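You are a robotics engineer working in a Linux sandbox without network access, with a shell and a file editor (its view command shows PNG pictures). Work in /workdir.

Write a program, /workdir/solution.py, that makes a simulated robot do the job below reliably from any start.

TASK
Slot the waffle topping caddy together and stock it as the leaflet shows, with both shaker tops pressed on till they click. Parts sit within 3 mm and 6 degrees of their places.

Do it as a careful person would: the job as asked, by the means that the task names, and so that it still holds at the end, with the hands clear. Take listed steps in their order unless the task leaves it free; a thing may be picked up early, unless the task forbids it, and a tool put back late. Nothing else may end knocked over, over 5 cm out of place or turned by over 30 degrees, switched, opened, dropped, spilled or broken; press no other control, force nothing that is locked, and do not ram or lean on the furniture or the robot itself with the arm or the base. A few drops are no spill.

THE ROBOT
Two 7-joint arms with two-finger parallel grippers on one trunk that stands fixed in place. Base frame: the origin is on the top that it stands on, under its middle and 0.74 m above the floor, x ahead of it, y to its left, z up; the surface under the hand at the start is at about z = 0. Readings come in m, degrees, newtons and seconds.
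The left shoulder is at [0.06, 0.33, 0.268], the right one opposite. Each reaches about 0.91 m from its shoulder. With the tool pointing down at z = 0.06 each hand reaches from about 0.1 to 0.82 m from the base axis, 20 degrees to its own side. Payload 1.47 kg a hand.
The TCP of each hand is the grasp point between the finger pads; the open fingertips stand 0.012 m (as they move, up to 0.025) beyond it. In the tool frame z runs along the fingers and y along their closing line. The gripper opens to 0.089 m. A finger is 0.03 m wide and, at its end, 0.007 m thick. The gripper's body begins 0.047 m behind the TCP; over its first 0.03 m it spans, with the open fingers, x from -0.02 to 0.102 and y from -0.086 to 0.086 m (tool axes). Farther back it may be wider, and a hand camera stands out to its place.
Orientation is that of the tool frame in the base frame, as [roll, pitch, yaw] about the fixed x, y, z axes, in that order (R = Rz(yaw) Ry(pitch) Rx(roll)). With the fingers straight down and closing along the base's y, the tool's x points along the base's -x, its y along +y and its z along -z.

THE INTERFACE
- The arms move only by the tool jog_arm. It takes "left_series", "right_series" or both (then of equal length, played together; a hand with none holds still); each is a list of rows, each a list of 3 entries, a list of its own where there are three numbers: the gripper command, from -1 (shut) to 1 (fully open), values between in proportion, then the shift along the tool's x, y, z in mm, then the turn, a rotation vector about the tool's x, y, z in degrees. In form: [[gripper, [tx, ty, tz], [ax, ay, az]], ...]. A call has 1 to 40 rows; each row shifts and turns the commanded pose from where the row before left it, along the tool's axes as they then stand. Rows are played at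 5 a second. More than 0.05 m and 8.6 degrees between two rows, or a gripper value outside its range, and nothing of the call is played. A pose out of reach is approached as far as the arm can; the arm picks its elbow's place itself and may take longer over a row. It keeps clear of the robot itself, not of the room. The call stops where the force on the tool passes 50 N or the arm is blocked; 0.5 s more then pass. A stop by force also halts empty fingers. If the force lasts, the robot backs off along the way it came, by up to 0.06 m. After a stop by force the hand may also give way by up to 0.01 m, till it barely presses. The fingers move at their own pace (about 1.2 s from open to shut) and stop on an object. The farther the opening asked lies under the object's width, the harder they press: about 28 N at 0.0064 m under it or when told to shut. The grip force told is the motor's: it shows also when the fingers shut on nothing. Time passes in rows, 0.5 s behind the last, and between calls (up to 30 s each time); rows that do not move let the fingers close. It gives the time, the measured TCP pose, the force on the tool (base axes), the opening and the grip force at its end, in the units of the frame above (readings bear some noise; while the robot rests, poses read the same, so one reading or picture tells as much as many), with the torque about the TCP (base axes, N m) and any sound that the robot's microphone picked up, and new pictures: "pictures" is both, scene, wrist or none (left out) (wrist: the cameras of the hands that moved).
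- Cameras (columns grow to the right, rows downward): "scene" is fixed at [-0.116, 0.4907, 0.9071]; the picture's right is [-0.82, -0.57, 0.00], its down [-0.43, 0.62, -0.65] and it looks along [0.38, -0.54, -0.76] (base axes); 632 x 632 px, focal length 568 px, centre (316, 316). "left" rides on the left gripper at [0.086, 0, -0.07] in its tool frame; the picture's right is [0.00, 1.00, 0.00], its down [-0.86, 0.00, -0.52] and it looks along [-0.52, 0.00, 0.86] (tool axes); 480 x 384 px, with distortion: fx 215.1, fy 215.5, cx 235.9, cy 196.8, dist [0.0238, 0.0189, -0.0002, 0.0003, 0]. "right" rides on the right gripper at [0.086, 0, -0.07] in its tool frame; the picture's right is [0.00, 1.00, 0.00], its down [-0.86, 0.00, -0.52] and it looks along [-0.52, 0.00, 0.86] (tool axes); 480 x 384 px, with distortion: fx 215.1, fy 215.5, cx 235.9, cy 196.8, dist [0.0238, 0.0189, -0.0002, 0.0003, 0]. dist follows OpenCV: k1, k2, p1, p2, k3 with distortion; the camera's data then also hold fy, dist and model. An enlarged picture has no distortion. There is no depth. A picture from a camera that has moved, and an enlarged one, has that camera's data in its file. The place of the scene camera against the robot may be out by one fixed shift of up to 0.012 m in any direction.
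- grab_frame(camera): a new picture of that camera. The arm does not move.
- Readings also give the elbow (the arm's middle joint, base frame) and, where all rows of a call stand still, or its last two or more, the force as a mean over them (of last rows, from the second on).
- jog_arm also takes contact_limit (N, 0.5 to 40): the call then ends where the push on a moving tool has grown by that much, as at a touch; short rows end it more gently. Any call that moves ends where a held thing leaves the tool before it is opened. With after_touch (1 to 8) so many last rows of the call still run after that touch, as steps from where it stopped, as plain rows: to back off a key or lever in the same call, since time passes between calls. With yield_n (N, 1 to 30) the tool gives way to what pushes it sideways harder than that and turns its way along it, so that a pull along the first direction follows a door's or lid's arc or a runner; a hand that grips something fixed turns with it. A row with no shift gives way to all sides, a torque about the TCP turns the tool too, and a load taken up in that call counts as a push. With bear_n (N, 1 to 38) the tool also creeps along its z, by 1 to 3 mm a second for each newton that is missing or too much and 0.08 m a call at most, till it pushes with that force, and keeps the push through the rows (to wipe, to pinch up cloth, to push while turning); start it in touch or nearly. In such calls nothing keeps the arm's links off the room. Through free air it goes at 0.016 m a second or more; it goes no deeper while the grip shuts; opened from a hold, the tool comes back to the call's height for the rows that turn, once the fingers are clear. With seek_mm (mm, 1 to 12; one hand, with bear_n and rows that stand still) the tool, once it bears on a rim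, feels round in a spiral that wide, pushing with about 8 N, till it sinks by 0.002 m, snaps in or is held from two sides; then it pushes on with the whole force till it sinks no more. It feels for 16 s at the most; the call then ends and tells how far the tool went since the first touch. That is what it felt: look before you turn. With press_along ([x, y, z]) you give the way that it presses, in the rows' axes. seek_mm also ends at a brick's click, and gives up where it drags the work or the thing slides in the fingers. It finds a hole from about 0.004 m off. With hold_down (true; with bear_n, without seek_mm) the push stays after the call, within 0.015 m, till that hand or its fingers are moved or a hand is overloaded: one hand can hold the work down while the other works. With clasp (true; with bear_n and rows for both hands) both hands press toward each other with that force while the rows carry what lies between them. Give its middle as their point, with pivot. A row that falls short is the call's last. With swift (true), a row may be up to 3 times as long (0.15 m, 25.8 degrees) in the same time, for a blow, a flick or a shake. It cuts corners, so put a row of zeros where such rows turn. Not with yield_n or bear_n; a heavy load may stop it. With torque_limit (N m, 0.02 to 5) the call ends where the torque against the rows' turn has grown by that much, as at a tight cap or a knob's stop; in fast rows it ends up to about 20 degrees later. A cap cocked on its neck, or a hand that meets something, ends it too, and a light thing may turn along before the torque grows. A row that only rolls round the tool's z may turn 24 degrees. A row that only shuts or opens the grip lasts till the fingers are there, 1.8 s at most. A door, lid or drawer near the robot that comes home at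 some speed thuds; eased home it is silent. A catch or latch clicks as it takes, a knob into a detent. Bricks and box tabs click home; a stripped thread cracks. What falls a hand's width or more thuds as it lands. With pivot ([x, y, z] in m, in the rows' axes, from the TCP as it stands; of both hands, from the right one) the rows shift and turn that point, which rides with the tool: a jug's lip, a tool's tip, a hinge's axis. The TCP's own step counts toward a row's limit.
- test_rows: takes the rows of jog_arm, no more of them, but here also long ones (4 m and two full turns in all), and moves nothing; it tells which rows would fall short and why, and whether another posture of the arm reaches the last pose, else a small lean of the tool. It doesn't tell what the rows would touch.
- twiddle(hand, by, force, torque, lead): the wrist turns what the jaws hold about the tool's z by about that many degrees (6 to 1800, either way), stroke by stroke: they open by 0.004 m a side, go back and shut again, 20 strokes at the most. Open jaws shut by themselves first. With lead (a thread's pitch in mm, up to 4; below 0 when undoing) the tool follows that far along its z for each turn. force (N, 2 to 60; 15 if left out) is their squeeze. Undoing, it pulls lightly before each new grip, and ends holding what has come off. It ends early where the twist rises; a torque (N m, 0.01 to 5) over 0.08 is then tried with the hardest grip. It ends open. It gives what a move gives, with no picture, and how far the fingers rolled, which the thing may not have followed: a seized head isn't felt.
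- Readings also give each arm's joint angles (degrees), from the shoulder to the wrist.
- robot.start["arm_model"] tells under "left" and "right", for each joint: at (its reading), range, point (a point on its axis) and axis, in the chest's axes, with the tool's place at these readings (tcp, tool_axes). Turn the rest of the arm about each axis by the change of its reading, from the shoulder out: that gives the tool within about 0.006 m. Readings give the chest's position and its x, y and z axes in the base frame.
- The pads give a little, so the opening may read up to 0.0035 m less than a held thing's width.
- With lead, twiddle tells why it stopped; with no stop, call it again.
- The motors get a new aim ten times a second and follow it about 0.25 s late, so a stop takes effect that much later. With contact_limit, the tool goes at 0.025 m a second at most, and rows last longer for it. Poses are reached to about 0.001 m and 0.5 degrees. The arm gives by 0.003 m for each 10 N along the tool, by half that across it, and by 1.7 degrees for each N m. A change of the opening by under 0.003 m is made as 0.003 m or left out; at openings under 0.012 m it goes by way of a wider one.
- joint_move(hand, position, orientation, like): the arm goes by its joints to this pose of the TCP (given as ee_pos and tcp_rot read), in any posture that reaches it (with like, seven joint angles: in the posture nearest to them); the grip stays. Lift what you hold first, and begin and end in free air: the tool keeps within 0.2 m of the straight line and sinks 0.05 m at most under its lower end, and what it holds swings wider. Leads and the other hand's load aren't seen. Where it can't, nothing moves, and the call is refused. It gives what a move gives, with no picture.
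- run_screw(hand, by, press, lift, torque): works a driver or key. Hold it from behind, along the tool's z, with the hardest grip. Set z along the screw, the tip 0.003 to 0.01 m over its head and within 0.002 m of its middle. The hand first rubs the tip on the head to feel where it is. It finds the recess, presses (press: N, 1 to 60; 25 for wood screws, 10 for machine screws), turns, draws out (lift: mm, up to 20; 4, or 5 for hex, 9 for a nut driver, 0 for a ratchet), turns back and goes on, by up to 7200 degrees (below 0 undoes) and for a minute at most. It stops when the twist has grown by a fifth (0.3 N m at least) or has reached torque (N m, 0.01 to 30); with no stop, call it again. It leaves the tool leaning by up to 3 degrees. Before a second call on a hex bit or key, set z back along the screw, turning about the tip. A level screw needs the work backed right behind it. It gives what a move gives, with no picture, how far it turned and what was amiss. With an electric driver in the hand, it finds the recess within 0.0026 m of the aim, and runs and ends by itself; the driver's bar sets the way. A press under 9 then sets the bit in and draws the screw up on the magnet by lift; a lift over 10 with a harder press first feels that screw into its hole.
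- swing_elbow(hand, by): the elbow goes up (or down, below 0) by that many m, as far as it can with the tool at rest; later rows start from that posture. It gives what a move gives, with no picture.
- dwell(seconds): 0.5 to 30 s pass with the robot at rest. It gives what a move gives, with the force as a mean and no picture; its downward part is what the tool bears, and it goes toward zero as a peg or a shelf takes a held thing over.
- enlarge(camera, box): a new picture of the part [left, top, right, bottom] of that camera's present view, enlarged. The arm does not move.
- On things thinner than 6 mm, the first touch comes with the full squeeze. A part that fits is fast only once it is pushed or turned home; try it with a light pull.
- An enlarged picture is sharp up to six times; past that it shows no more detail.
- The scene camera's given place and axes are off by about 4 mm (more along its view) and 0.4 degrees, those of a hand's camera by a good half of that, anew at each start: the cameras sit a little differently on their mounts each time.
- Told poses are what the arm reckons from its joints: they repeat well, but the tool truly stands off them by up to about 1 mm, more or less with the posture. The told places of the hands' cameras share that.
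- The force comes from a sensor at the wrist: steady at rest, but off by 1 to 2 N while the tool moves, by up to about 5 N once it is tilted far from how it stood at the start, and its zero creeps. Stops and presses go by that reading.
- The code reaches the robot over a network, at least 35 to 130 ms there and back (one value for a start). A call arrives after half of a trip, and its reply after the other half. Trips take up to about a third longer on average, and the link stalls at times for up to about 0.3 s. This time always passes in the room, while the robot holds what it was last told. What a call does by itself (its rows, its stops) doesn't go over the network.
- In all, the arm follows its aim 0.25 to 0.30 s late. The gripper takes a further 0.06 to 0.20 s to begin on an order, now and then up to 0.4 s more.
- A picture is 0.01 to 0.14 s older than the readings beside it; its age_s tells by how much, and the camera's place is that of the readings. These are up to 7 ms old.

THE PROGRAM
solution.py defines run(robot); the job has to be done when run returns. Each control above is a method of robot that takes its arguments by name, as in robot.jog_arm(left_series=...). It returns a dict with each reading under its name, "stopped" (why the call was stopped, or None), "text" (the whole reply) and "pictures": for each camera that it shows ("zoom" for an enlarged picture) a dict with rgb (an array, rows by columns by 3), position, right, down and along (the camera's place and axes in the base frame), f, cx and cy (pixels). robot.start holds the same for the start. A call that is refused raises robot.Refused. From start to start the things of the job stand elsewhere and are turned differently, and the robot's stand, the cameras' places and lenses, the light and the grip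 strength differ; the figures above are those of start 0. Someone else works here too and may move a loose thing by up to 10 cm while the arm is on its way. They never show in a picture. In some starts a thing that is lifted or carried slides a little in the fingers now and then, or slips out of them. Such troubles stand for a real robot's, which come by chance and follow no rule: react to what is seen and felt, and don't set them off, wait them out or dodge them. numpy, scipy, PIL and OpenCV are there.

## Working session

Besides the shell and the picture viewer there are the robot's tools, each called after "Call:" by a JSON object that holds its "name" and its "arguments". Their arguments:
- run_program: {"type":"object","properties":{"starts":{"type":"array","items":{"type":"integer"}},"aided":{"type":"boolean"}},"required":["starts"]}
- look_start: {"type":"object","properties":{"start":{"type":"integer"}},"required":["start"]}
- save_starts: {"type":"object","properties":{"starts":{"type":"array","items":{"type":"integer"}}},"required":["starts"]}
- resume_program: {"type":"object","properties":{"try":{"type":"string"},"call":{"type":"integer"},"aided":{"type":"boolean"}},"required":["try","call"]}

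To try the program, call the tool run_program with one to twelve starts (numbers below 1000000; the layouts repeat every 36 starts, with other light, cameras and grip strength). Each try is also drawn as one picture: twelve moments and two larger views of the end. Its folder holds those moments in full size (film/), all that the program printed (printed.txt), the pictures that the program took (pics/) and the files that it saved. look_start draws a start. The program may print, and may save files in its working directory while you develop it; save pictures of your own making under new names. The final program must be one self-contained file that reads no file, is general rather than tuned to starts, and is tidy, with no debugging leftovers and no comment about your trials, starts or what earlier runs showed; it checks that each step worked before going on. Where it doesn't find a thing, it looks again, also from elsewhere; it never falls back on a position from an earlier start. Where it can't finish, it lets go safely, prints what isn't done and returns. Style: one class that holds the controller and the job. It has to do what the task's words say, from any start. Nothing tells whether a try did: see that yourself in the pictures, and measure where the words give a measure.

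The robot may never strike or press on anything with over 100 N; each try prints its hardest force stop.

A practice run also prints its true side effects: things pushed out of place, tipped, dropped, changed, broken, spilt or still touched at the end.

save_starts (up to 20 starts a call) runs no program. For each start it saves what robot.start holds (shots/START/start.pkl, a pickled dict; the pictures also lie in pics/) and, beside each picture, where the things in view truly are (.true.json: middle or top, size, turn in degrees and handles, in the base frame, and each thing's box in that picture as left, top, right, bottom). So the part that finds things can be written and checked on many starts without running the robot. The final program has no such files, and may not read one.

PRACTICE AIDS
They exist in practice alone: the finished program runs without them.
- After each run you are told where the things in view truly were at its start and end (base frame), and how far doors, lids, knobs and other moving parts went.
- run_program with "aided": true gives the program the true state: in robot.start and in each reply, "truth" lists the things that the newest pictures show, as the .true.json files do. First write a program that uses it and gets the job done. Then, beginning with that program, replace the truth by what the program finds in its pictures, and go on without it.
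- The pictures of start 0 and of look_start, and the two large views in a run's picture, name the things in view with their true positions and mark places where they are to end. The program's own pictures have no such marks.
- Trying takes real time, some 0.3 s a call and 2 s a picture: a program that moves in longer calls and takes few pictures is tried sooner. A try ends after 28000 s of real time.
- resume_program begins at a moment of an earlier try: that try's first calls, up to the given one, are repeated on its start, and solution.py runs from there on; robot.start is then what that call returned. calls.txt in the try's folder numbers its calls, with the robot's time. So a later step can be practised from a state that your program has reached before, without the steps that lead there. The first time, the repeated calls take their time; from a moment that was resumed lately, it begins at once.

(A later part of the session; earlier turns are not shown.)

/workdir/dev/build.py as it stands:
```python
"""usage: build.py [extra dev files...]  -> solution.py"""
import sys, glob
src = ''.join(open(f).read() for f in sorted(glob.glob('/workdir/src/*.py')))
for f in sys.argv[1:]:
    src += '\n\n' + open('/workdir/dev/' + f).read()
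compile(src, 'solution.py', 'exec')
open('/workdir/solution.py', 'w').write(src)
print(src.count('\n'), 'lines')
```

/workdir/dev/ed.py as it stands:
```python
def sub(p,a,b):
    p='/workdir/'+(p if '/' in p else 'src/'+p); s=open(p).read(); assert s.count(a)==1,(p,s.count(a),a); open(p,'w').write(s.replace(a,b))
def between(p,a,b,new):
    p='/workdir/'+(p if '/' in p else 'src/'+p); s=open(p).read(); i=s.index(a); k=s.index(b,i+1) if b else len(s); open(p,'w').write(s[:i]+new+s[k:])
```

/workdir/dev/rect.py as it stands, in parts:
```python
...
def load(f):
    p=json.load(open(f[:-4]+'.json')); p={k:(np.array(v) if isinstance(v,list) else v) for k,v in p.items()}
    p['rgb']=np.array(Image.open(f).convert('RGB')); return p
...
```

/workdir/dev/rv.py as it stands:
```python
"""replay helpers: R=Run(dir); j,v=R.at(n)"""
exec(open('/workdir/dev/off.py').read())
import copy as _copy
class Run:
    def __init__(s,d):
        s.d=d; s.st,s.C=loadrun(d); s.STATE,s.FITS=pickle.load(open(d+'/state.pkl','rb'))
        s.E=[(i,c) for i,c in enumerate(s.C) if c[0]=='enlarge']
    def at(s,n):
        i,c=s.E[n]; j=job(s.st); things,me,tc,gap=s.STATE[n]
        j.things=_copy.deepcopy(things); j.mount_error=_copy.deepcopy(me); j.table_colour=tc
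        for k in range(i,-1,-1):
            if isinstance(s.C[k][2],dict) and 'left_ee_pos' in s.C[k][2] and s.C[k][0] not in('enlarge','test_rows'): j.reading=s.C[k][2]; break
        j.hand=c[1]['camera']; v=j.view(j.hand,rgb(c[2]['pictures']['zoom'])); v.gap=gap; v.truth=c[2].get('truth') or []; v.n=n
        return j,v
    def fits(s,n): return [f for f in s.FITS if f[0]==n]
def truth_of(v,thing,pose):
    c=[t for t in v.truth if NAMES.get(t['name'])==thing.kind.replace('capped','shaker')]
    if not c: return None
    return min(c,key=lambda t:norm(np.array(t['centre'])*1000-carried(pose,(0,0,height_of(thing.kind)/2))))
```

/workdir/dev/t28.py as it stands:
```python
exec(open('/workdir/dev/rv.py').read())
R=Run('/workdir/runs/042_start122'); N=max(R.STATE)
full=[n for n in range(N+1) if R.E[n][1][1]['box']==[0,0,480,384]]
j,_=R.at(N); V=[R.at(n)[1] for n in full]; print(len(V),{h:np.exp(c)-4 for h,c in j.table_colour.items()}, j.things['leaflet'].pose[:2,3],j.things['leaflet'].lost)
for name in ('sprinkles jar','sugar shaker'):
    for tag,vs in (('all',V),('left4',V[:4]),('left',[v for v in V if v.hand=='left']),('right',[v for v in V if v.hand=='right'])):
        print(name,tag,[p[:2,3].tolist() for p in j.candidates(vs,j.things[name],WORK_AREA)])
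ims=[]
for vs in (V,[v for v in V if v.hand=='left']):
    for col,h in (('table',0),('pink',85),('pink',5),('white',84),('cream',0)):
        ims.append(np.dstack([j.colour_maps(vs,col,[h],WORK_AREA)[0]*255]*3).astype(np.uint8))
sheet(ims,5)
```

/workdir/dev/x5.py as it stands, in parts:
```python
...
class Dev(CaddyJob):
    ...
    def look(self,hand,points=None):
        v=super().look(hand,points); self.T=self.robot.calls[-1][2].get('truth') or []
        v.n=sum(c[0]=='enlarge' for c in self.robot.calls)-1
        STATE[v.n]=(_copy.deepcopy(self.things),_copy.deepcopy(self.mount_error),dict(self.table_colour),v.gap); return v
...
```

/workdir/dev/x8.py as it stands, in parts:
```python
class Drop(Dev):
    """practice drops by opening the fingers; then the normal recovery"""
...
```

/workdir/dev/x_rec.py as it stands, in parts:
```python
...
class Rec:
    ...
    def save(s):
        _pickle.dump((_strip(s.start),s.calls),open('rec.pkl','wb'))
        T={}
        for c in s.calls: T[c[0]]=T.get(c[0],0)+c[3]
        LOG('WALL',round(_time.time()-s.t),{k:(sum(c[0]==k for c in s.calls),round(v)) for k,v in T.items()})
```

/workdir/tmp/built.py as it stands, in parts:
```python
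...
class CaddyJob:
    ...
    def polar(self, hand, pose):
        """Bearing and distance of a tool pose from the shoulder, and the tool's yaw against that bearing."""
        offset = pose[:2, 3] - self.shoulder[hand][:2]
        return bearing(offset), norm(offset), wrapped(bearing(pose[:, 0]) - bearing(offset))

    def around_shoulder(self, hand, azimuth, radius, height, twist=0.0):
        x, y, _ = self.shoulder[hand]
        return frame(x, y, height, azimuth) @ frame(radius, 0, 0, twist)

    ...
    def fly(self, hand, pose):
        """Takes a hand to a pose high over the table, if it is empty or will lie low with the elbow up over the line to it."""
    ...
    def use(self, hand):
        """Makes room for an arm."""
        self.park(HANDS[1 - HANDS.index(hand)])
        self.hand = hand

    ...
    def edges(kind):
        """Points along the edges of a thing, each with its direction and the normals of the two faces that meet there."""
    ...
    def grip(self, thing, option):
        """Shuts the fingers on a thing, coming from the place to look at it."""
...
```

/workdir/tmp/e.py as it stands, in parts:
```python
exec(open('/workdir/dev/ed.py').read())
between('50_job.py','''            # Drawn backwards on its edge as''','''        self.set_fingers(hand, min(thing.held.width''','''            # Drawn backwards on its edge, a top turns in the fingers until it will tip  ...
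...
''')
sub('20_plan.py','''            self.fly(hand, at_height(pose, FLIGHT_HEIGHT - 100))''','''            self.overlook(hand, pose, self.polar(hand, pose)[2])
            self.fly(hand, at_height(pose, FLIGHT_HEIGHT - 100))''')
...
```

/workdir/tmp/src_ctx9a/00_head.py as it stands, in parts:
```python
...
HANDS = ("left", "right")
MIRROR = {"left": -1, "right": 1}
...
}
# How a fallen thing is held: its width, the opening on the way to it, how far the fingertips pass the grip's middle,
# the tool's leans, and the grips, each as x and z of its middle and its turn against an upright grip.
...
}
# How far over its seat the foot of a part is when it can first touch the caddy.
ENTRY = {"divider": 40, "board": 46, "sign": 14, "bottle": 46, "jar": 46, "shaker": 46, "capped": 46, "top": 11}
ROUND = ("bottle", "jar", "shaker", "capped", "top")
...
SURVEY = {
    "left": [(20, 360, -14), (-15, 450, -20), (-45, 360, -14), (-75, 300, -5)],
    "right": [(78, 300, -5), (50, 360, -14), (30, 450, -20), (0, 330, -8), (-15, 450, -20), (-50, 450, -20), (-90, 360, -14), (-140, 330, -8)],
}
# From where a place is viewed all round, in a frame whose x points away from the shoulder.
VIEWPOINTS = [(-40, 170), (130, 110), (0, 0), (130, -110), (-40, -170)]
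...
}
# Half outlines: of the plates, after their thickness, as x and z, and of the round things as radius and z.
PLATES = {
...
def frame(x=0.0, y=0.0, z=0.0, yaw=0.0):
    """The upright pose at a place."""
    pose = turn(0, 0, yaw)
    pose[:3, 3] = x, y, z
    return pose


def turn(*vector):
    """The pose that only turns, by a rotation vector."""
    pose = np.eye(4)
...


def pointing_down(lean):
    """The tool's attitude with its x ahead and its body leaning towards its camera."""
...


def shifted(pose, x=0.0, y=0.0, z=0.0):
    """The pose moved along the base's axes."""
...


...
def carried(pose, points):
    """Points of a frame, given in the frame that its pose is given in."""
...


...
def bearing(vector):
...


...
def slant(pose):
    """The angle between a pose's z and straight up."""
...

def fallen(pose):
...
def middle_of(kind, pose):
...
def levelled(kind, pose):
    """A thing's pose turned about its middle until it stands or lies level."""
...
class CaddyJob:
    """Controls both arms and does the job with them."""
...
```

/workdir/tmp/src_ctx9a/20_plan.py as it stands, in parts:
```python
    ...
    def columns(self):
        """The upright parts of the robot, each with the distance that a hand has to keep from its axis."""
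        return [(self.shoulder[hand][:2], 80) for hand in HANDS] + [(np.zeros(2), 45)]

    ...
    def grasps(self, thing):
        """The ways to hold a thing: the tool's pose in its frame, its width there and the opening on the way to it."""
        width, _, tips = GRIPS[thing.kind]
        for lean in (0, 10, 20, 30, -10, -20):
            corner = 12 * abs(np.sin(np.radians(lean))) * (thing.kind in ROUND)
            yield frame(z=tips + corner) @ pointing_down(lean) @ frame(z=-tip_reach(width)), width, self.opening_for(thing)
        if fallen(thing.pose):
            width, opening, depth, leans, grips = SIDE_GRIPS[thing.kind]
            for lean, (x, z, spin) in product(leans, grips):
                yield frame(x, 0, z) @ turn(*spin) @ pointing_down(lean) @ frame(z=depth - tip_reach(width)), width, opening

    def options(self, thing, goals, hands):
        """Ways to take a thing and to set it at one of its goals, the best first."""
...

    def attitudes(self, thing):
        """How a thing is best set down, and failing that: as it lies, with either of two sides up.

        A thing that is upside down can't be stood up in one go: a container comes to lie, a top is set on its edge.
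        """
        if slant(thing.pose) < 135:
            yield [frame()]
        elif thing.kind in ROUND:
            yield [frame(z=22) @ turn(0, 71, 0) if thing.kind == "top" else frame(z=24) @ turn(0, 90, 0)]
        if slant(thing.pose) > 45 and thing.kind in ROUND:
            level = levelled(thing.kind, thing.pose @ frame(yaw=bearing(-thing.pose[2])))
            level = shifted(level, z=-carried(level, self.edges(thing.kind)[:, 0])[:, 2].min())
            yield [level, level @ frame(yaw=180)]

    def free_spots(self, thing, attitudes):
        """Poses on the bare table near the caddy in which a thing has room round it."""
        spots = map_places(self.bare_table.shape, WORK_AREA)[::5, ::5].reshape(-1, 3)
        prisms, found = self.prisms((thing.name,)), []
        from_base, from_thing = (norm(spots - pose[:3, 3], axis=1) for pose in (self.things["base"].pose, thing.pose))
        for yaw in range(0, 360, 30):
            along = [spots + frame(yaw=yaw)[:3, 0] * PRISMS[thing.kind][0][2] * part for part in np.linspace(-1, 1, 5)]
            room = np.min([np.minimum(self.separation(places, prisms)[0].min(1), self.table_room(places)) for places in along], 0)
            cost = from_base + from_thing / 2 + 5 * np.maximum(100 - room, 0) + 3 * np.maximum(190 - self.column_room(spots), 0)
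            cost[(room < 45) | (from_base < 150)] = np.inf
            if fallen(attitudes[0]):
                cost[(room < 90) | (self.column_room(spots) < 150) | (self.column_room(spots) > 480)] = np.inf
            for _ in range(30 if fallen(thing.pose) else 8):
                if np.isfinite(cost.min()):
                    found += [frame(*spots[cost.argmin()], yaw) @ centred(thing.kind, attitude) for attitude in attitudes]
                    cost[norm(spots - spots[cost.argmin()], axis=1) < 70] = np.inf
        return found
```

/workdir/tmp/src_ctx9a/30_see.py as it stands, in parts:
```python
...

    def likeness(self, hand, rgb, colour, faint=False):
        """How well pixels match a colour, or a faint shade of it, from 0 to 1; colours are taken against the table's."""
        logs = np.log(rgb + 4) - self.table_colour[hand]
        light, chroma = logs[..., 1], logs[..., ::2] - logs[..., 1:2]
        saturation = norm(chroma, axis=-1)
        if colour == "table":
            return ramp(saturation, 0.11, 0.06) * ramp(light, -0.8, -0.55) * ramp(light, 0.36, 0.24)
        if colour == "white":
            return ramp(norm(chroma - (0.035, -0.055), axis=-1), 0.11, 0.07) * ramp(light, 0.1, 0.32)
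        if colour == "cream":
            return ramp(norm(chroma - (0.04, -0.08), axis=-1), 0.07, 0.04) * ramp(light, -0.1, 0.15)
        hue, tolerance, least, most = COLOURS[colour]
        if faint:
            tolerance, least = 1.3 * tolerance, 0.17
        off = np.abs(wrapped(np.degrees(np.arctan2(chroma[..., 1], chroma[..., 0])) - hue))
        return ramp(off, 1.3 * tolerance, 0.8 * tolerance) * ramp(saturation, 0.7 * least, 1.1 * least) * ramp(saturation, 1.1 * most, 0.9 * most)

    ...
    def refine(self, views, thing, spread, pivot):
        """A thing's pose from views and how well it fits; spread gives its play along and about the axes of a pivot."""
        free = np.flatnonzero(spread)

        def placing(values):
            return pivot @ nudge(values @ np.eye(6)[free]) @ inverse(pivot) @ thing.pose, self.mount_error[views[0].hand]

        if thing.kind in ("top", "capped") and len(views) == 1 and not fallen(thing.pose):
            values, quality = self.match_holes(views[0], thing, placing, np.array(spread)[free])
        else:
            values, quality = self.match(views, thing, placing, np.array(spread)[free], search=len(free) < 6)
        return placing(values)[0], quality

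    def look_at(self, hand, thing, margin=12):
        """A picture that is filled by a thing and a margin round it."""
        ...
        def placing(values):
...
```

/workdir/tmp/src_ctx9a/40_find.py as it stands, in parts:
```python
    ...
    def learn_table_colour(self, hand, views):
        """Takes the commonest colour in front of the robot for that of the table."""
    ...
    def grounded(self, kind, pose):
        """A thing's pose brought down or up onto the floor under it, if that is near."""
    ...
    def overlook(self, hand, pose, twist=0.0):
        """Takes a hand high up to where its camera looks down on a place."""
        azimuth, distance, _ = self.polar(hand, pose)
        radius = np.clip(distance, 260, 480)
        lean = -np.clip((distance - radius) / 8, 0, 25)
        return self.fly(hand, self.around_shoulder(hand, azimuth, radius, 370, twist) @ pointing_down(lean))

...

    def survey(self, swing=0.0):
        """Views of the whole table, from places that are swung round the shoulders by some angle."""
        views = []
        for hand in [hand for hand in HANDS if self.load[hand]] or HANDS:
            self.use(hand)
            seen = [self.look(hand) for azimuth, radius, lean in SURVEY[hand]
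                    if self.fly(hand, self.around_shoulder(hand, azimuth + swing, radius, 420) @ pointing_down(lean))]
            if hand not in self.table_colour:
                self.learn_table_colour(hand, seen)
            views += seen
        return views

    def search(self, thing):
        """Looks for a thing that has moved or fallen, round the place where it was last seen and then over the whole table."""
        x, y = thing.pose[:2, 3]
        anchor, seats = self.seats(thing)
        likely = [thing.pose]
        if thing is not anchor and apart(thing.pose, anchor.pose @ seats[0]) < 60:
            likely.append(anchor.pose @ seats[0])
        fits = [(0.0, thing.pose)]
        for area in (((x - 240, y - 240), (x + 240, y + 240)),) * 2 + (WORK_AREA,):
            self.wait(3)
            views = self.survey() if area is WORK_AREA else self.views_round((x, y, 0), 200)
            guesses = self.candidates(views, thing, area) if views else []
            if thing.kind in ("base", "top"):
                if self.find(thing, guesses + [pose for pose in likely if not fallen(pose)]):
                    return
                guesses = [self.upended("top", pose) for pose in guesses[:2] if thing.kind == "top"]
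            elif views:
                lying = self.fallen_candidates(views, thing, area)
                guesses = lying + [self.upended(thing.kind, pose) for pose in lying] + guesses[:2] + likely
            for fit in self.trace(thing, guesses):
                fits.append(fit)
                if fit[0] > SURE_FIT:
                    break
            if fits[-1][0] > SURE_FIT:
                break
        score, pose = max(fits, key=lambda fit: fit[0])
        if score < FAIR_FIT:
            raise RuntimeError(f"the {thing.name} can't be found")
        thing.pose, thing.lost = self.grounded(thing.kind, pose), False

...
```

View /workdir/tmp/a.png

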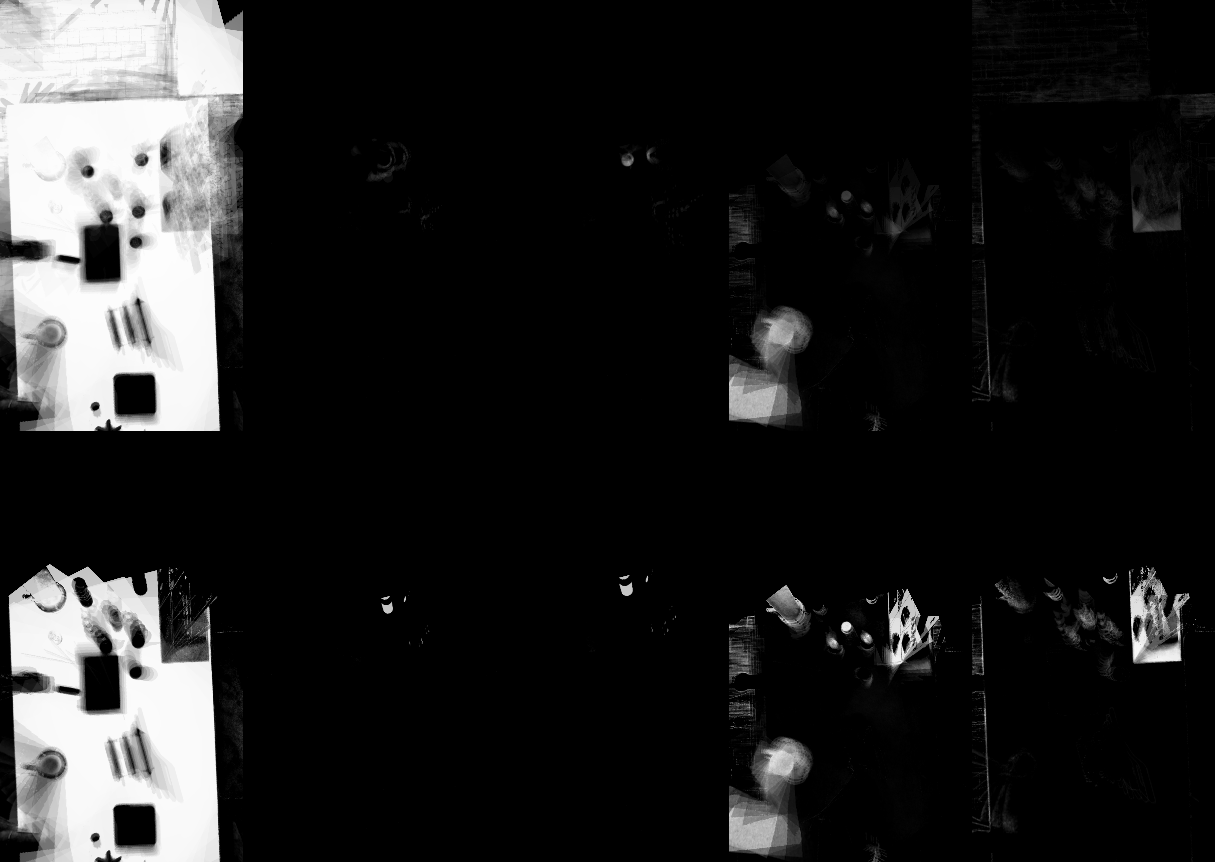

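```bash
cd /workdir && cat > tmp/e1.py <<'EOF'
exec(open('/workdir/dev/ed.py').read())
between('00_head.py','# How a fallen thing is held','# How far over its seat','''# How fallen things are held: their kinds, the width, the opening on the way there, how far the fingertips pass the grip's
# middle, the tool's leans, and the grips, each as x and z of its middle and its turn against an upright grip.
SIDE_LEANS = (-45, -55, -65, -75, -85, -105, -155, -165, 70, 90, 110)
SIDE_GRIPS = [
    (["divider"], 57.3, 59.7, 0.5, [-83], [(x, 43.5, (0, 0, 90)) for x in (33.35, -33.35)]),
    (["divider"], 46, 56, 2.2, [0], [(0, 23, (roll, 0, 0)) for roll in (90, -90)]),
    (["board"], 19, 31, 3.2, [0], [(0, 124.5, (roll, 0, 0)) for roll in (90, -90)]),
    (["sign"], 80, 89, 2.5, [-71, -150], [(0, 26, (0, 0, 90))]),
    (["sign"], 44, 56, 6.5, [0], [(0, 22, (roll, 0, 0)) for roll in (90, -90)]),
    (["bottle"], 48, 60, 8, SIDE_LEANS, [(0, z, (0, 0, 0)) for z in (28, 48, 68)]),
    (["jar", "shaker", "capped"], 48, 60, 8, SIDE_LEANS, [(0, z, (0, 0, 0)) for z in (24, 40, 56)]),
    (["top"], 46.6, 60, 8, [-140, 180, 160], [(0, -2, (0, 0, 0))]),
]
''')
sub('20_plan.py','''        if fallen(thing.pose):
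            width, opening, depth, leans, grips = SIDE_GRIPS[thing.kind]
            for lean, (x, z, spin) in product(leans, grips):
''','''        for kinds, width, opening, depth, leans, grips in SIDE_GRIPS:
            for lean, (x, z, spin) in product(leans, grips) if fallen(thing.pose) and thing.kind in kinds else ():
''')
between('20_plan.py','    def attitudes','    def free_spots','''    def attitudes(self, thing):
        """How a thing is best set down, and failing that: as it lies, with either of two sides up.

        A thing that is upside down can't be stood up in one go: a top is set on its edge, other things come to lie.
        """
        def resting(pose):
            return shifted(pose, z=-carried(pose, self.edges(thing.kind)[:, 0])[:, 2].min())

        if slant(thing.pose) < 135:
            yield [frame()]
        elif thing.kind in ROUND:
            yield [resting(turn(0, 71 if thing.kind == "top" else 90, 0))]
        else:
            yield [resting(turn(roll, 0, 0)) for roll in (90, -90)]
        if slant(thing.pose) > 45:
            level = resting(levelled(thing.kind, thing.pose @ frame(yaw=bearing(-thing.pose[2]) * (thing.kind in ROUND))))
            yield [level, level @ frame(yaw=180)]

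''')
sub('20_plan.py','''        """The upright parts of the robot, each with the distance that a hand has to keep from its axis."""
        return [(self.shoulder[hand][:2], 80) for hand in HANDS] + [(np.zeros(2), 45)]''','''        """The robot's shoulders and its mast, which leans back, as upright axes with the distance that a hand has to keep."""
        return [(self.shoulder[hand][:2], 80) for hand in HANDS] + [((x, 0), 45) for x in (0, -60, -120)]''')
sub('40_find.py','''        """Takes a hand high up to where its camera looks down on a place."""
        azimuth, distance, _ = self.polar(hand, pose)
        radius = np.clip(distance, 260, 480)
''','''        """Takes a hand high up, in front of the robot's mast, to where its camera looks down on a place."""
        azimuth, distance, _ = self.polar(hand, pose)
        azimuth, radius = MIRROR[hand] * min(MIRROR[hand] * azimuth, 80), np.clip(distance, 260, 480)
''')
EOF
python tmp/e1.py && cat > dev/t29.py <<'EOF'
"""offline: options for the last examined fallen part of runs"""
exec(open('/workdir/dev/rv.py').read())
import time
for d in sys.argv[1:]:
    R=Run('/workdir/runs/'+d); j,v=R.at(max(R.STATE)); EX,j.bare_table=pickle.load(open(R.d+'/ex.pkl','rb'))
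    for ex in (next(e for e in EX if e[1]==EX[-1][1] and e[3]>.2),EX[-1]):
        th=j.things[ex[1]]; th.pose=j.grounded(th.kind,ex[4]); th.lost=False
        for step in range(4):
            t=time.time(); print(d,th.name,middle_of(th.kind,th.pose).round(),'slant',round(slant(th.pose)),'top dir',round(bearing(th.pose[:,2])),end=' ')
            for A in j.attitudes(th):
                S=j.free_spots(th,A); O=j.options(th,S,HANDS); print((len(S),len(O),O and (O[0].hand,O[0].index,round(O[0].cost))),end=' ')
                if O: break
            print(round(time.time()-t),'s')
            if not O or not fallen(O[0].goal): break
            th.pose=O[0].goal
EOF
python dev/t29.py 042_start121 042_start123 042_start125; python -c "
exec(open('/workdir/dev/off.py').read())
print(-carried(turn(0,71,0),CaddyJob.edges('top')[:,0])[:,2].min(), -carried(turn(0,90,0),CaddyJob.edges('jar')[:,0])[:,2].min())"
```

```text
042_start121 sign [168. -97.   9.] slant 90 top dir -22 (360, 0, []) (472, 0, []) 2 s
042_start121 sign [ 126. -122.    9.] slant 90 top dir -22 (360, 0, []) (468, 628, ('left', 8, 10)) 2 s
042_start121 sign [490. 160.   9.] slant 90 top dir 68 (360, 24, ('left', 6, 13)) 1 s
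042_start123 first divider [284. 196.  11.] slant 90 top dir 143 (288, 0, []) (68, 68, ('left', 8, 5)) 1 s
042_start123 first divider [570. 340.   3.] slant 90 top dir 83 (282, 2, ('left', 6, 18)) 0 s
042_start123 first divider [284. 196.  11.] slant 90 top dir 143 (288, 0, []) (68, 68, ('left', 8, 5)) 1 s
042_start123 first divider [570. 340.   3.] slant 90 top dir 83 (282, 2, ('left', 6, 18)) 0 s
042_start125 sign [ 28. -98.   9.] slant 90 top dir -80 (360, 0, []) (500, 0, []) 1 s
042_start125 sign [ 101. -132.    9.] slant 90 top dir -80 (360, 0, []) (504, 372, ('left', 8, 10)) 1 s
042_start125 sign [130. 600.   9.] slant 90 top dir 160 (360, 27, ('left', 6, 12)) 0 s
21.92338275271193 24.0
```

```bash
cd /workdir && cat > tmp/e2.py <<'EOF'
exec(open('/workdir/dev/ed.py').read())
between('20_plan.py','''        else:
            yield [resting(turn(roll''','    def free_spots','''        if slant(thing.pose) > 45:
            level = levelled(thing.kind, thing.pose @ frame(yaw=bearing(-thing.pose[2]))) if thing.kind in ROUND else turn(90, 0, 0)
            yield [resting(level @ frame(yaw=yaw)) for yaw in (0, 180)]

''')
sub('00_head.py','''# From where a place is viewed all round''','''# The same for looking across the table, in place of the other hand; the bearing is given towards that hand.
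SURVEY_ACROSS = [(20, 600, -45), (38, 620, -60), (56, 620, -60), (72, 520, -60)]
# From where a place is viewed all round''')
between('40_find.py','    def survey','    def search','''    def survey(self, swing=0.0):
        """Views of the whole table, from places swung round the shoulders by some angle; one camera stands in for a glaring one."""
        def sweep(hand, places):
            self.use(hand)
            return [self.look(hand) for azimuth, radius, lean in places
                    if self.fly(hand, self.around_shoulder(hand, azimuth + swing, radius, 420) @ pointing_down(lean))]

        views = {hand: sweep(hand, SURVEY[hand]) for hand in [hand for hand in HANDS if self.load[hand]] or HANDS}
        for hand in views.keys() - self.table_colour.keys():
            self.learn_table_colour(hand, views[hand])
        darker, brighter = sorted(HANDS, key=lambda hand: self.table_colour[hand].max())
        if self.table_colour[brighter].max() > np.log(GLARE) and darker in views:
            return views[darker] + sweep(darker, np.multiply(SURVEY_ACROSS, (MIRROR[darker], 1, 1)))
        return sum(views.values(), [])

''')
sub('00_head.py','''# Half outlines''','''# A camera that shows the grey table brighter than this can't tell white from it.
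GLARE = 222
# Half outlines''')
EOF
python tmp/e2.py && python dev/t29.py 042_start121 042_start123 && python dev/build.py x_rec.py x_aid.py x5.py && python - <<'EOF'
import pickle,glob,numpy as np
from types import SimpleNamespace
out={}
for f in glob.glob('/workdir/runs/0[234]*_start*/state.pkl'):
    s=int(f.split('start')[1].split('/')[0])
    if s in out: continue
    try: S,_=pickle.load(open(f,'rb'))
    except Exception as e: continue
    if not S: continue
    tc=S[max(S)][2]; out[s]=[int(np.exp(c).max()) for c in tc.values()]
print(sorted(((max(v),s) for s,v in out.items() if v),reverse=True)[:12])
EOF
```

```text
042_start121 sign [168. -97.   9.] slant 90 top dir -22 (360, 0, []) (472, 0, []) 2 s
042_start121 sign [ 126. -122.    9.] slant 90 top dir -22 (360, 0, []) (468, 632, ('left', 8, 10)) 2 s
042_start121 sign [150. 580.   9.] slant 90 top dir 180 (360, 27, ('left', 6, 13)) 1 s
042_start123 first divider [284. 196.  11.] slant 90 top dir 143 (288, 0, []) (68, 68, ('left', 8, 5)) 1 s
042_start123 first divider [550. 280.   3.] slant 90 top dir 90 (282, 2, ('left', 6, 18)) 0 s
042_start123 first divider [284. 196.  11.] slant 90 top dir 143 (288, 0, []) (68, 68, ('left', 8, 5)) 1 s
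042_start123 first divider [550. 280.   3.] slant 90 top dir 90 (282, 2, ('left', 6, 18)) 0 s
1921 lines
[(258, 122), (176, 51), (172, 102), (172, 100), (170, 119), (166, 77), (165, 74), (165, 70), (165, 49), (165, 44), (163, 36), (162, 94)]
```

Call:
{"name": "run_program", "arguments": {"starts": [122,1107,1026], "aided": true}}

```text
start 122: the program ran to its end; ended at 271 s after 182 calls; force stops 0; side effects: none; picture: runs/050_start122/film.png
truly, at the start (base frame, m): cross divider middle [0.318, 0.31, 0.028], turned -105.0 degrees; cross divider middle [0.371, 0.296, 0.028], turned -105.0 degrees; handle board middle [0.424, 0.281, 0.072], turned -105.0 degrees; toppings sign middle [0.129, 0.033, 0.022], turned 9.0 degrees; sugar shaker middle [0.321, -0.217, 0.043], turned 16.0 degrees; cinnamon shaker middle [0.392, -0.032, 0.043], turned 62.0 degrees; strawberry sauce bottle middle [0.275, -0.138, 0.065], turned -83.0 degrees; caramel sauce bottle middle [0.403, -0.155, 0.065], turned -48.0 degrees; sprinkles jar middle [0.415, -0.365, 0.044], turned -42.0 degrees; blueberry jar middle [0.2, -0.316, 0.044], turned 112.0 degrees; shaker top middle [0.08, -0.168, 0.009], turned 73.0 degrees; shaker top middle [0.212, -0.214, 0.009], turned 124.0 degrees; leaflet middle [0.582, -0.282, 0.133], turned -92.0 degrees; divider rest middle [0.371, 0.296, 0.011], turned -105.0 degrees; caddy base middle [0.26, 0.01, 0.024], turned -92.0 degrees
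truly, at the end (base frame, m): cross divider middle [0.318, 0.31, 0.028], turned -105.0 degrees; cross divider middle [0.371, 0.296, 0.028], turned -105.0 degrees; handle board middle [0.424, 0.281, 0.072], turned -105.0 degrees; toppings sign middle [0.129, 0.033, 0.022], turned 9.0 degrees; sugar shaker middle [0.321, -0.217, 0.043], turned 16.0 degrees; cinnamon shaker middle [0.392, -0.032, 0.043], turned 62.0 degrees; strawberry sauce bottle middle [0.275, -0.138, 0.065], turned -83.0 degrees; caramel sauce bottle middle [0.403, -0.155, 0.065], turned -48.0 degrees; sprinkles jar middle [0.415, -0.365, 0.044], turned -42.0 degrees; blueberry jar middle [0.2, -0.316, 0.044], turned 112.0 degrees; shaker top middle [0.08, -0.168, 0.009], turned 73.0 degrees; shaker top middle [0.212, -0.214, 0.009], turned 124.0 degrees
Stopped, as not found: sprinkles jar. Not done: first divider, second divider, board, blueberry jar, strawberry bottle, caramel bottle, sprinkles jar, sugar shaker, cinnamon shaker, first shaker top, second shaker top, sign.

start 1107: the program ran to its end; ended at 945 s after 668 calls; force stops 0; side effects: none; picture: runs/050_start1107/film.png
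truly, at the start (base frame, m): cross divider middle [0.294, 0.472, 0.028], turned -92.0 degrees; cross divider middle [0.349, 0.471, 0.028], turned -92.0 degrees; handle board middle [0.404, 0.469, 0.072], turned -92.0 degrees; toppings sign middle [0.453, 0.21, 0.022], turned 7.0 degrees; sugar shaker middle [0.133, 0.041, 0.043], turned 58.0 degrees; cinnamon shaker middle [0.395, 0.126, 0.043], turned -170.0 degrees; strawberry sauce bottle middle [0.485, -0.159, 0.065], turned 108.0 degrees; caramel sauce bottle middle [0.355, -0.003, 0.065], turned 46.0 degrees; sprinkles jar middle [0.35, -0.171, 0.044], turned 0.0 degrees; blueberry jar middle [0.456, -0.251, 0.044], turned -124.0 degrees; shaker top middle [0.135, 0.138, 0.009], turned -118.0 degrees; caddy base middle [0.277, 0.163, 0.024], turned -85.0 degrees; divider rest middle [0.349, 0.471, 0.011], turned -92.0 degrees; leaflet middle [0.636, -0.084, 0.133], turned -85.0 degrees
truly, at the end (base frame, m): cross divider middle [0.276, 0.197, 0.031], turned -175.0 degrees; cross divider middle [0.281, 0.132, 0.031], turned -175.0 degrees; handle board middle [0.278, 0.164, 0.075], turned 95.0 degrees; toppings sign middle [0.279, 0.163, 0.15], turned -84.0 degrees; sugar shaker middle [0.24, 0.228, 0.051], turned -132.0 degrees; cinnamon shaker middle [0.253, 0.098, 0.051], turned 0.0 degrees; strawberry sauce bottle middle [0.304, 0.233, 0.073], turned -36.0 degrees; caramel sauce bottle middle [0.314, 0.102, 0.073], turned -39.0 degrees; sprinkles jar middle [0.247, 0.161, 0.052], turned 154.0 degrees; blueberry jar middle [0.309, 0.167, 0.052], turned -44.0 degrees; shaker top middle [0.253, 0.098, 0.092], turned -12.0 degrees; shaker top middle [0.24, 0.228, 0.092], turned -113.0 degrees

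start 1026: the program ran to its end; ended at 827 s after 587 calls; force stops 0; side effects: none; picture: runs/050_start1026/film.png
truly, at the start (base frame, m): cross divider middle [0.227, 0.249, 0.028], turned -95.0 degrees; cross divider middle [0.282, 0.243, 0.028], turned -95.0 degrees; handle board middle [0.337, 0.238, 0.072], turned -95.0 degrees; toppings sign middle [0.17, 0.076, 0.022], turned 109.0 degrees; sugar shaker middle [0.38, -0.406, 0.043], turned -60.0 degrees; cinnamon shaker middle [0.196, -0.409, 0.043], turned 151.0 degrees; strawberry sauce bottle middle [0.476, -0.27, 0.065], turned 179.0 degrees; caramel sauce bottle middle [0.112, -0.243, 0.065], turned -72.0 degrees; sprinkles jar middle [0.348, -0.207, 0.044], turned 158.0 degrees; blueberry jar middle [0.45, -0.185, 0.044], turned -117.0 degrees; shaker top middle [0.416, -0.03, 0.009], turned 3.0 degrees; shaker top middle [0.198, -0.167, 0.009], turned 159.0 degrees; leaflet middle [0.652, -0.325, 0.133], turned -88.0 degrees; divider rest middle [0.282, 0.243, 0.011], turned -95.0 degrees; caddy base middle [0.307, -0.059, 0.024], turned -88.0 degrees; scrap tray middle [0.394, 0.51, 0.015], turned -88.0 degrees
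truly, at the end (base frame, m): cross divider middle [0.307, -0.025, 0.031], turned -178.0 degrees; cross divider middle [0.31, -0.091, 0.031], turned -177.0 degrees; handle board middle [0.308, -0.058, 0.075], turned -87.0 degrees; toppings sign middle [0.308, -0.059, 0.15], turned 93.0 degrees; sugar shaker middle [0.275, 0.005, 0.051], turned 138.0 degrees; cinnamon shaker middle [0.28, -0.126, 0.051], turned 2.0 degrees; strawberry sauce bottle middle [0.336, 0.008, 0.073], turned 122.0 degrees; caramel sauce bottle middle [0.342, -0.122, 0.073], turned -130.0 degrees; sprinkles jar middle [0.277, -0.06, 0.052], turned 55.0 degrees; blueberry jar middle [0.34, -0.057, 0.052], turned -175.0 degrees; shaker top middle [0.275, 0.005, 0.092], turned 126.0 degrees; shaker top middle [0.28, -0.126, 0.092], turned 42.0 degrees
```

```bash
cd /workdir && python dev/build.py; cut -c1-150 runs/050_start122/log.txt | head -40; sed -e 's/042_start122/050_start122/' -e "s/for vs in (V,\[v for v in V if v.hand=='left'\])/for vs in ([v for v in V if v.hand=='left'],)/" dev/t28.py > tmp/t.py; cat >> tmp/t.py <<'EOF'
a=np.hstack(ims); b=np.hstack([cv2.resize(v.rgb.astype(np.uint8),(a.shape[1]//3,324)) for v in V[13:16]]); Image.fromarray(np.vstack([a[:,:b.shape[1]],b])).save('/workdir/tmp/a.png')
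EOF
python tmp/t.py
```

```text
1824 lines
61  #16 l see base q0.94 d [3.3, 0.1, 4.3] [0.0, 0.0, -0.3] err [0.0, 2.4, -4.3] -0.3
64  #17 l see board q0.55 d [0.4, 2.3, 1.4] [0.0, 0.0, -1.2] err [0.4, 1.9, -1.4] -0.2
68  #18 l see first divider q0.76 d [0.2, 0.0, 1.8] [0.0, 0.0, 2.8] err [0.1, 2.2, -1.8] -0.2
71  #19 l see second divider q0.76 d [2.4, 1.7, 1.9] [0.0, 0.0, -1.2] err [0.4, 2.7, -1.9] -0.2
80  #20 r see blueberry jar q0.42 d [4.6, 2.3, -2.6] [0.0, 0.0, 0.0] err [-1.1, -2.5, 3.1]
83  #21 r see strawberry bottle q0.41 d [-0.6, 1.1, -0.3] [0.0, 0.0, 0.0] err [0.8, -3.4, 0.3]
85  #22 r see caramel bottle q0.38 d [5.1, 4.2, 1.9] [0.0, 0.0, 0.0] err [1.5, -2.8, -1.9]
87  #23 r see sprinkles jar q0.23 d [6.1, 2.6, 0.1] [0.0, 0.0, 0.0] err [0.8, -3.7, 0.4]
90  #24 r see cinnamon shaker q0.50 d [-3.2, 6.7, -0.4] [0.0, 0.0, 0.0] err [0.9, -2.8, 0.4]
94  #25 r see sign q0.69 d [-0.3, 1.5, -2.5] [0.0, 0.0, 1.3] err [1.1, -2.7, 2.5] 0.3
97  #26 r see sugar shaker q0.21 d [7.2, 6.6, 5.5] [0.0, 0.0, 0.0] err [1.6, -3.2, -5.5]
102  #27 r see sugar shaker q0.05 d [-4.7, -2.5, -0.3] [0.0, 0.0, 0.0] err [417.9, -3.9, 0.3]
105  #28 l see sugar shaker q0.02 d [7.5, -0.0, 0.4] [0.0, 0.0, 0.0] err [698.2, -317.2, -0.4]
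109  #29 r see sugar shaker q0.03 d [-10.1, -10.9, -1.0] [0.0, 0.0, 0.0] err [471.5, 212.0, 0.9]
110  #30 r see sugar shaker q0.01 d [0.5, 0.0, 0.2] [0.0, 0.0, 0.0] err [323.7, 244.4, -0.0]
116  #31 r see first shaker top q1.00 d [2.4, 3.5, -5.0] [0.0, 0.0, 0.0] err [-1.2, -3.5, 5.5]
119  #32 r see second shaker top q1.00 d [3.6, 8.3, -6.2] [0.0, 0.0, 0.0] err [-0.6, -3.2, 6.7]
184  #49 r see sprinkles jar q0.17 d [4.4, 2.0, -1.6] [0.0, 0.0, 0.0] err [0.2, -3.0, 2.1]
186  #50 r see sugar shaker q0.19 d [1.0, 11.1, -5.0] [0.0, 0.0, 0.0] err [1.2, -4.4, 5.0]
188  #51 r see sugar shaker q0.12 d [1.1, -6.1, 0.9] [0.0, 0.0, 0.0] err [-263.4, -381.9, 0.2]
189  #52 r see sugar shaker q0.04 d [-14.0, 15.0, -2.3] [0.0, 0.0, 0.0] err [-218.6, -368.9, 3.3]
194  #53 r see sugar shaker q0.10 d [-12.4, -8.5, 0.8] [0.0, 0.0, 0.0] err [282.0, 338.2, -2.9]
262  #70 r see sprinkles jar q0.19 d [7.3, 1.5, 4.5] [0.0, 0.0, 0.0] err [1.0, -3.2, -4.0]
265  #71 r see sugar shaker q0.38 d [4.3, 5.8, 1.8] [0.0, 0.0, 0.0] err [1.2, -2.9, -1.8]
PRINT Stopped, as not found: sprinkles jar. Not done: first divider, second divider, board, blueberry jar, strawberry bottle, caramel bottle, sprinkle
WALL 357 {'jog_arm': (2, 3), 'joint_move': (108, 284), 'enlarge': (72, 51)}
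48 {'right': array([253.56, 254.01, 254.  ], dtype=float32), 'left': array([164.47, 166.51, 163.6 ], dtype=float32)} [ 584.61 -290.33] False
sprinkles jar all [[410.0, -364.0]]
sprinkles jar left4 []
sprinkles jar left [[410.0, -364.0]]
sprinkles jar right []
sugar shaker all [[318.0, -220.0]]
sugar shaker left4 [[254.0, -172.0], [402.0, -192.0], [54.0, 660.0], [-18.0, 348.0], [58.0, 560.0]]
sugar shaker left [[318.0, -220.0], [-70.0, -416.0]]
sugar shaker right []
```

View /workdir/tmp/a.png

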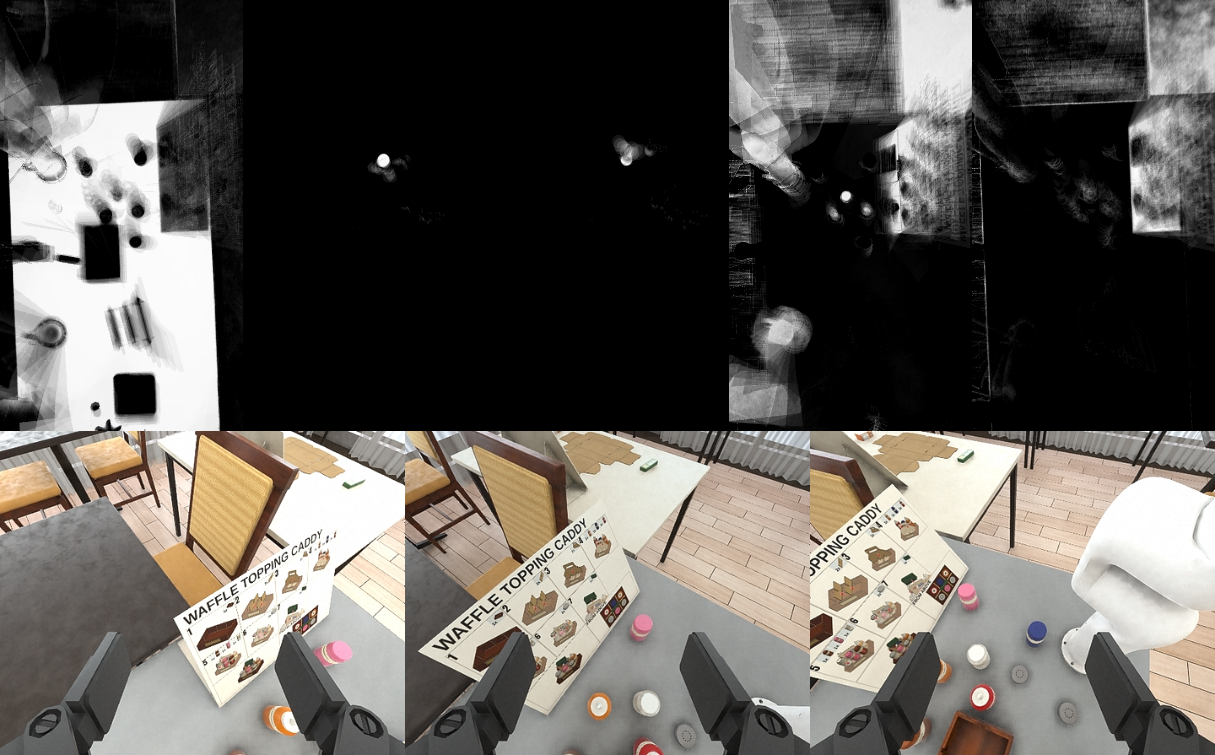

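```bash
cd /workdir && cat > tmp/e3.py <<'EOF'
exec(open('/workdir/dev/ed.py').read())
sub('00_head.py','(38, 620, -60), (56, 620, -60), (72, 520, -60)]','(38, 620, -55), (56, 620, -55), (68, 480, -55)]')
sub('40_find.py','''        darker, brighter = sorted(HANDS, key=lambda hand: self.table_colour[hand].max())
        if self.table_colour[brighter].max() > np.log(GLARE) and darker in views:
            return views[darker] + sweep(darker, np.multiply(SURVEY_ACROSS, (MIRROR[darker], 1, 1)))
''','''        for hand, other in (HANDS, HANDS[::-1]):
            if hand in views and self.glares(other):
                return views[hand] + sweep(hand, np.multiply(SURVEY_ACROSS, (MIRROR[hand], 1, 1)))
''')
sub('00_head.py','''# A camera that shows the grey table brighter than this can't tell white from it.
GLARE = 222
''','')
sub('30_see.py','''    def likeness(self''','''    def glares(self, hand):
        """Whether a camera shows the grey table so bright that pale things lose their colour and half of their edges."""
        return self.table_colour[hand].max() > np.log(215)

    def likeness(self''')
sub('30_see.py','''        return placing(values)[0], quality

    def look_at''','''        return placing(values)[0], quality * (1 + self.glares(views[0].hand))

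    def look_at''')
EOF
python tmp/e3.py && python dev/build.py x_rec.py x_aid.py x5.py x8.py && cat >> solution.py <<'EOF'
_mr=Drop.make_room
def _m(self):
    _mr(self)
    self.todo=[] if self.glares('right') else [t for t in self.todo if t=='sign' or 'divider' in t]
Drop.make_room=_m
EOF
```

```text
1956 lines
```

Call:
{"name": "run_program", "arguments": {"starts": [121,122,123,125], "aided": true}}

```text
start 121: the program ran to its end; ended at 1415 s after 954 calls; force stops 0; side effects: none; picture: runs/051_start121/film.png
truly, at the start (base frame, m): cross divider middle [0.251, 0.159, 0.028], turned -82.0 degrees; cross divider middle [0.305, 0.167, 0.028], turned -82.0 degrees; handle board middle [0.36, 0.174, 0.072], turned -82.0 degrees; toppings sign middle [0.111, -0.029, 0.022], turned -86.0 degrees; sugar shaker middle [0.232, -0.443, 0.043], turned 107.0 degrees; cinnamon shaker middle [0.335, -0.321, 0.043], turned 68.0 degrees; strawberry sauce bottle middle [0.414, -0.332, 0.065], turned -83.0 degrees; caramel sauce bottle middle [0.421, -0.079, 0.065], turned 174.0 degrees; sprinkles jar middle [0.069, -0.489, 0.044], turned 104.0 degrees; blueberry jar middle [0.422, -0.462, 0.044], turned 136.0 degrees; shaker top middle [0.087, -0.141, 0.009], turned 179.0 degrees; shaker top middle [0.435, -0.191, 0.009], turned -27.0 degrees; leaflet middle [0.587, -0.438, 0.133], turned -93.0 degrees; caddy base middle [0.268, -0.141, 0.024], turned -93.0 degrees; divider rest middle [0.305, 0.167, 0.011], turned -82.0 degrees
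truly, at the end (base frame, m): cross divider middle [0.27, -0.109, 0.031], turned -3.0 degrees; cross divider middle [0.267, -0.174, 0.031], turned -3.0 degrees; handle board middle [0.268, -0.141, 0.075], turned -93.0 degrees; toppings sign middle [0.239, -0.142, 0.117], turned -89.0 degrees; sugar shaker middle [0.241, -0.074, 0.051], turned -46.0 degrees; cinnamon shaker middle [0.234, -0.205, 0.051], turned -71.0 degrees; strawberry sauce bottle middle [0.304, -0.078, 0.073], turned -87.0 degrees; caramel sauce bottle middle [0.296, -0.208, 0.073], turned 156.0 degrees; sprinkles jar middle [0.236, -0.139, 0.052], turned 10.0 degrees; blueberry jar middle [0.3, -0.143, 0.052], turned -168.0 degrees; shaker top middle [0.234, -0.205, 0.092], turned 72.0 degrees; shaker top middle [0.241, -0.074, 0.092], turned 105.0 degrees
Stopped, as all attempts with the sign failed. Not done: sign.

start 122: the program ran to its end; ended at 967 s after 732 calls; force stops 0; side effects: none; picture: runs/051_start122/film.png
truly, at the start (base frame, m): cross divider middle [0.318, 0.31, 0.028], turned -105.0 degrees; cross divider middle [0.371, 0.296, 0.028], turned -105.0 degrees; handle board middle [0.424, 0.281, 0.072], turned -105.0 degrees; toppings sign middle [0.129, 0.033, 0.022], turned 9.0 degrees; sugar shaker middle [0.321, -0.217, 0.043], turned 16.0 degrees; cinnamon shaker middle [0.392, -0.032, 0.043], turned 62.0 degrees; strawberry sauce bottle middle [0.275, -0.138, 0.065], turned -83.0 degrees; caramel sauce bottle middle [0.403, -0.155, 0.065], turned -48.0 degrees; sprinkles jar middle [0.415, -0.365, 0.044], turned -42.0 degrees; blueberry jar middle [0.2, -0.316, 0.044], turned 112.0 degrees; shaker top middle [0.08, -0.168, 0.009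], turned 73.0 degrees; shaker top middle [0.212, -0.214, 0.009], turned 124.0 degrees; leaflet middle [0.582, -0.282, 0.133], turned -92.0 degrees; divider rest middle [0.371, 0.296, 0.011], turned -105.0 degrees; caddy base middle [0.26, 0.01, 0.024], turned -92.0 degrees
truly, at the end (base frame, m): cross divider middle [0.262, 0.042, 0.031], turned 178.0 degrees; cross divider middle [0.259, -0.023, 0.031], turned 178.0 degrees; handle board middle [0.26, 0.009, 0.075], turned 88.0 degrees; toppings sign middle [0.26, 0.009, 0.15], turned 87.0 degrees; sugar shaker middle [0.23, 0.075, 0.051], turned 163.0 degrees; cinnamon shaker middle [0.226, -0.056, 0.051], turned -136.0 degrees; strawberry sauce bottle middle [0.294, 0.074, 0.073], turned 157.0 degrees; caramel sauce bottle middle [0.288, -0.056, 0.073], turned -96.0 degrees; sprinkles jar middle [0.228, 0.012, 0.052], turned -165.0 degrees; blueberry jar middle [0.294, 0.008, 0.052], turned 98.0 degrees; shaker top middle [0.23, 0.075, 0.092], turned -64.0 degrees; shaker top middle [0.226, -0.056, 0.092], turned 62.0 degrees

start 123: the program ran to its end; ended at 1181 s after 818 calls; force stops 0; side effects: none; picture: runs/051_start123/film.png
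truly, at the start (base frame, m): cross divider middle [0.295, 0.441, 0.028], turned -86.0 degrees; cross divider middle [0.349, 0.445, 0.028], turned -86.0 degrees; handle board middle [0.404, 0.449, 0.072], turned -86.0 degrees; toppings sign middle [0.019, 0.178, 0.022], turned -152.0 degrees; sugar shaker middle [0.384, -0.075, 0.043], turned -42.0 degrees; cinnamon shaker middle [0.135, 0.205, 0.043], turned -2.0 degrees; strawberry sauce bottle middle [0.25, -0.202, 0.065], turned -77.0 degrees; caramel sauce bottle middle [0.449, 0.162, 0.065], turned 75.0 degrees; sprinkles jar middle [0.296, 0.011, 0.044], turned 100.0 degrees; blueberry jar middle [0.16, 0.015, 0.044], turned 129.0 degrees; shaker top middle [0.366, -0.202, 0.009], turned -177.0 degrees; shaker top middle [0.385, -0.312, 0.009], turned 110.0 degrees; leaflet middle [0.609, -0.028, 0.133], turned -85.0 degrees; divider rest middle [0.349, 0.445, 0.011], turned -86.0 degrees; caddy base middle [0.285, 0.165, 0.024], turned -86.0 degrees; scrap tray middle [0.354, 0.736, 0.015], turned -86.0 degrees
truly, at the end (base frame, m): cross divider middle [0.283, 0.197, 0.031], turned -176.0 degrees; cross divider middle [0.288, 0.132, 0.031], turned -176.0 degrees; handle board middle [0.285, 0.164, 0.075], turned 94.0 degrees; toppings sign middle [0.285, 0.164, 0.15], turned 94.0 degrees; sugar shaker middle [0.249, 0.229, 0.051], turned 97.0 degrees; cinnamon shaker middle [0.259, 0.098, 0.051], turned -166.0 degrees; strawberry sauce bottle middle [0.312, 0.232, 0.073], turned -53.0 degrees; caramel sauce bottle middle [0.321, 0.101, 0.073], turned -130.0 degrees; sprinkles jar middle [0.253, 0.162, 0.052], turned 14.0 degrees; blueberry jar middle [0.316, 0.166, 0.052], turned 163.0 degrees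; shaker top middle [0.259, 0.098, 0.092], turned -8.0 degrees; shaker top middle [0.249, 0.229, 0.092], turned -15.0 degrees

start 125: the program ran to its end; ended at 1207 s after 795 calls; force stops 0; side effects: none; picture: runs/051_start125/film.png
truly, at the start (base frame, m): cross divider middle [0.226, 0.203, 0.028], turned -96.0 degrees; cross divider middle [0.28, 0.197, 0.028], turned -96.0 degrees; handle board middle [0.335, 0.191, 0.072], turned -96.0 degrees; toppings sign middle [0.114, -0.103, 0.022], turned -24.0 degrees; sugar shaker middle [0.095, -0.197, 0.043], turned -17.0 degrees; cinnamon shaker middle [0.306, -0.5, 0.043], turned 157.0 degrees; strawberry sauce bottle middle [0.388, -0.275, 0.065], turned 136.0 degrees; caramel sauce bottle middle [0.231, -0.259, 0.065], turned -77.0 degrees; sprinkles jar middle [0.383, -0.41, 0.044], turned 111.0 degrees; blueberry jar middle [0.437, -0.016, 0.044], turned 102.0 degrees; shaker top middle [-0.011, -0.174, 0.009], turned 90.0 degrees; shaker top middle [-0.012, -0.418, 0.009], turned 178.0 degrees; leaflet middle [0.539, -0.464, 0.133], turned -95.0 degrees; divider rest middle [0.28, 0.197, 0.011], turned -96.0 degrees; caddy base middle [0.253, -0.101, 0.024], turned -95.0 degrees
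truly, at the end (base frame, m): cross divider middle [0.257, -0.069, 0.031], turned 175.0 degrees; cross divider middle [0.251, -0.134, 0.031], turned -5.0 degrees; handle board middle [0.254, -0.102, 0.075], turned -95.0 degrees; toppings sign middle [0.253, -0.101, 0.15], turned -95.0 degrees; sugar shaker middle [0.228, -0.035, 0.051], turned 127.0 degrees; cinnamon shaker middle [0.217, -0.162, 0.051], turned 18.0 degrees; strawberry sauce bottle middle [0.291, -0.039, 0.073], turned 87.0 degrees; caramel sauce bottle middle [0.279, -0.168, 0.073], turned 8.0 degrees; sprinkles jar middle [0.222, -0.098, 0.052], turned 62.0 degrees; blueberry jar middle [0.285, -0.104, 0.052], turned 141.0 degrees; shaker top middle [0.228, -0.035, 0.092], turned 24.0 degrees; shaker top middle [0.217, -0.162, 0.092], turned 129.0 degrees
```

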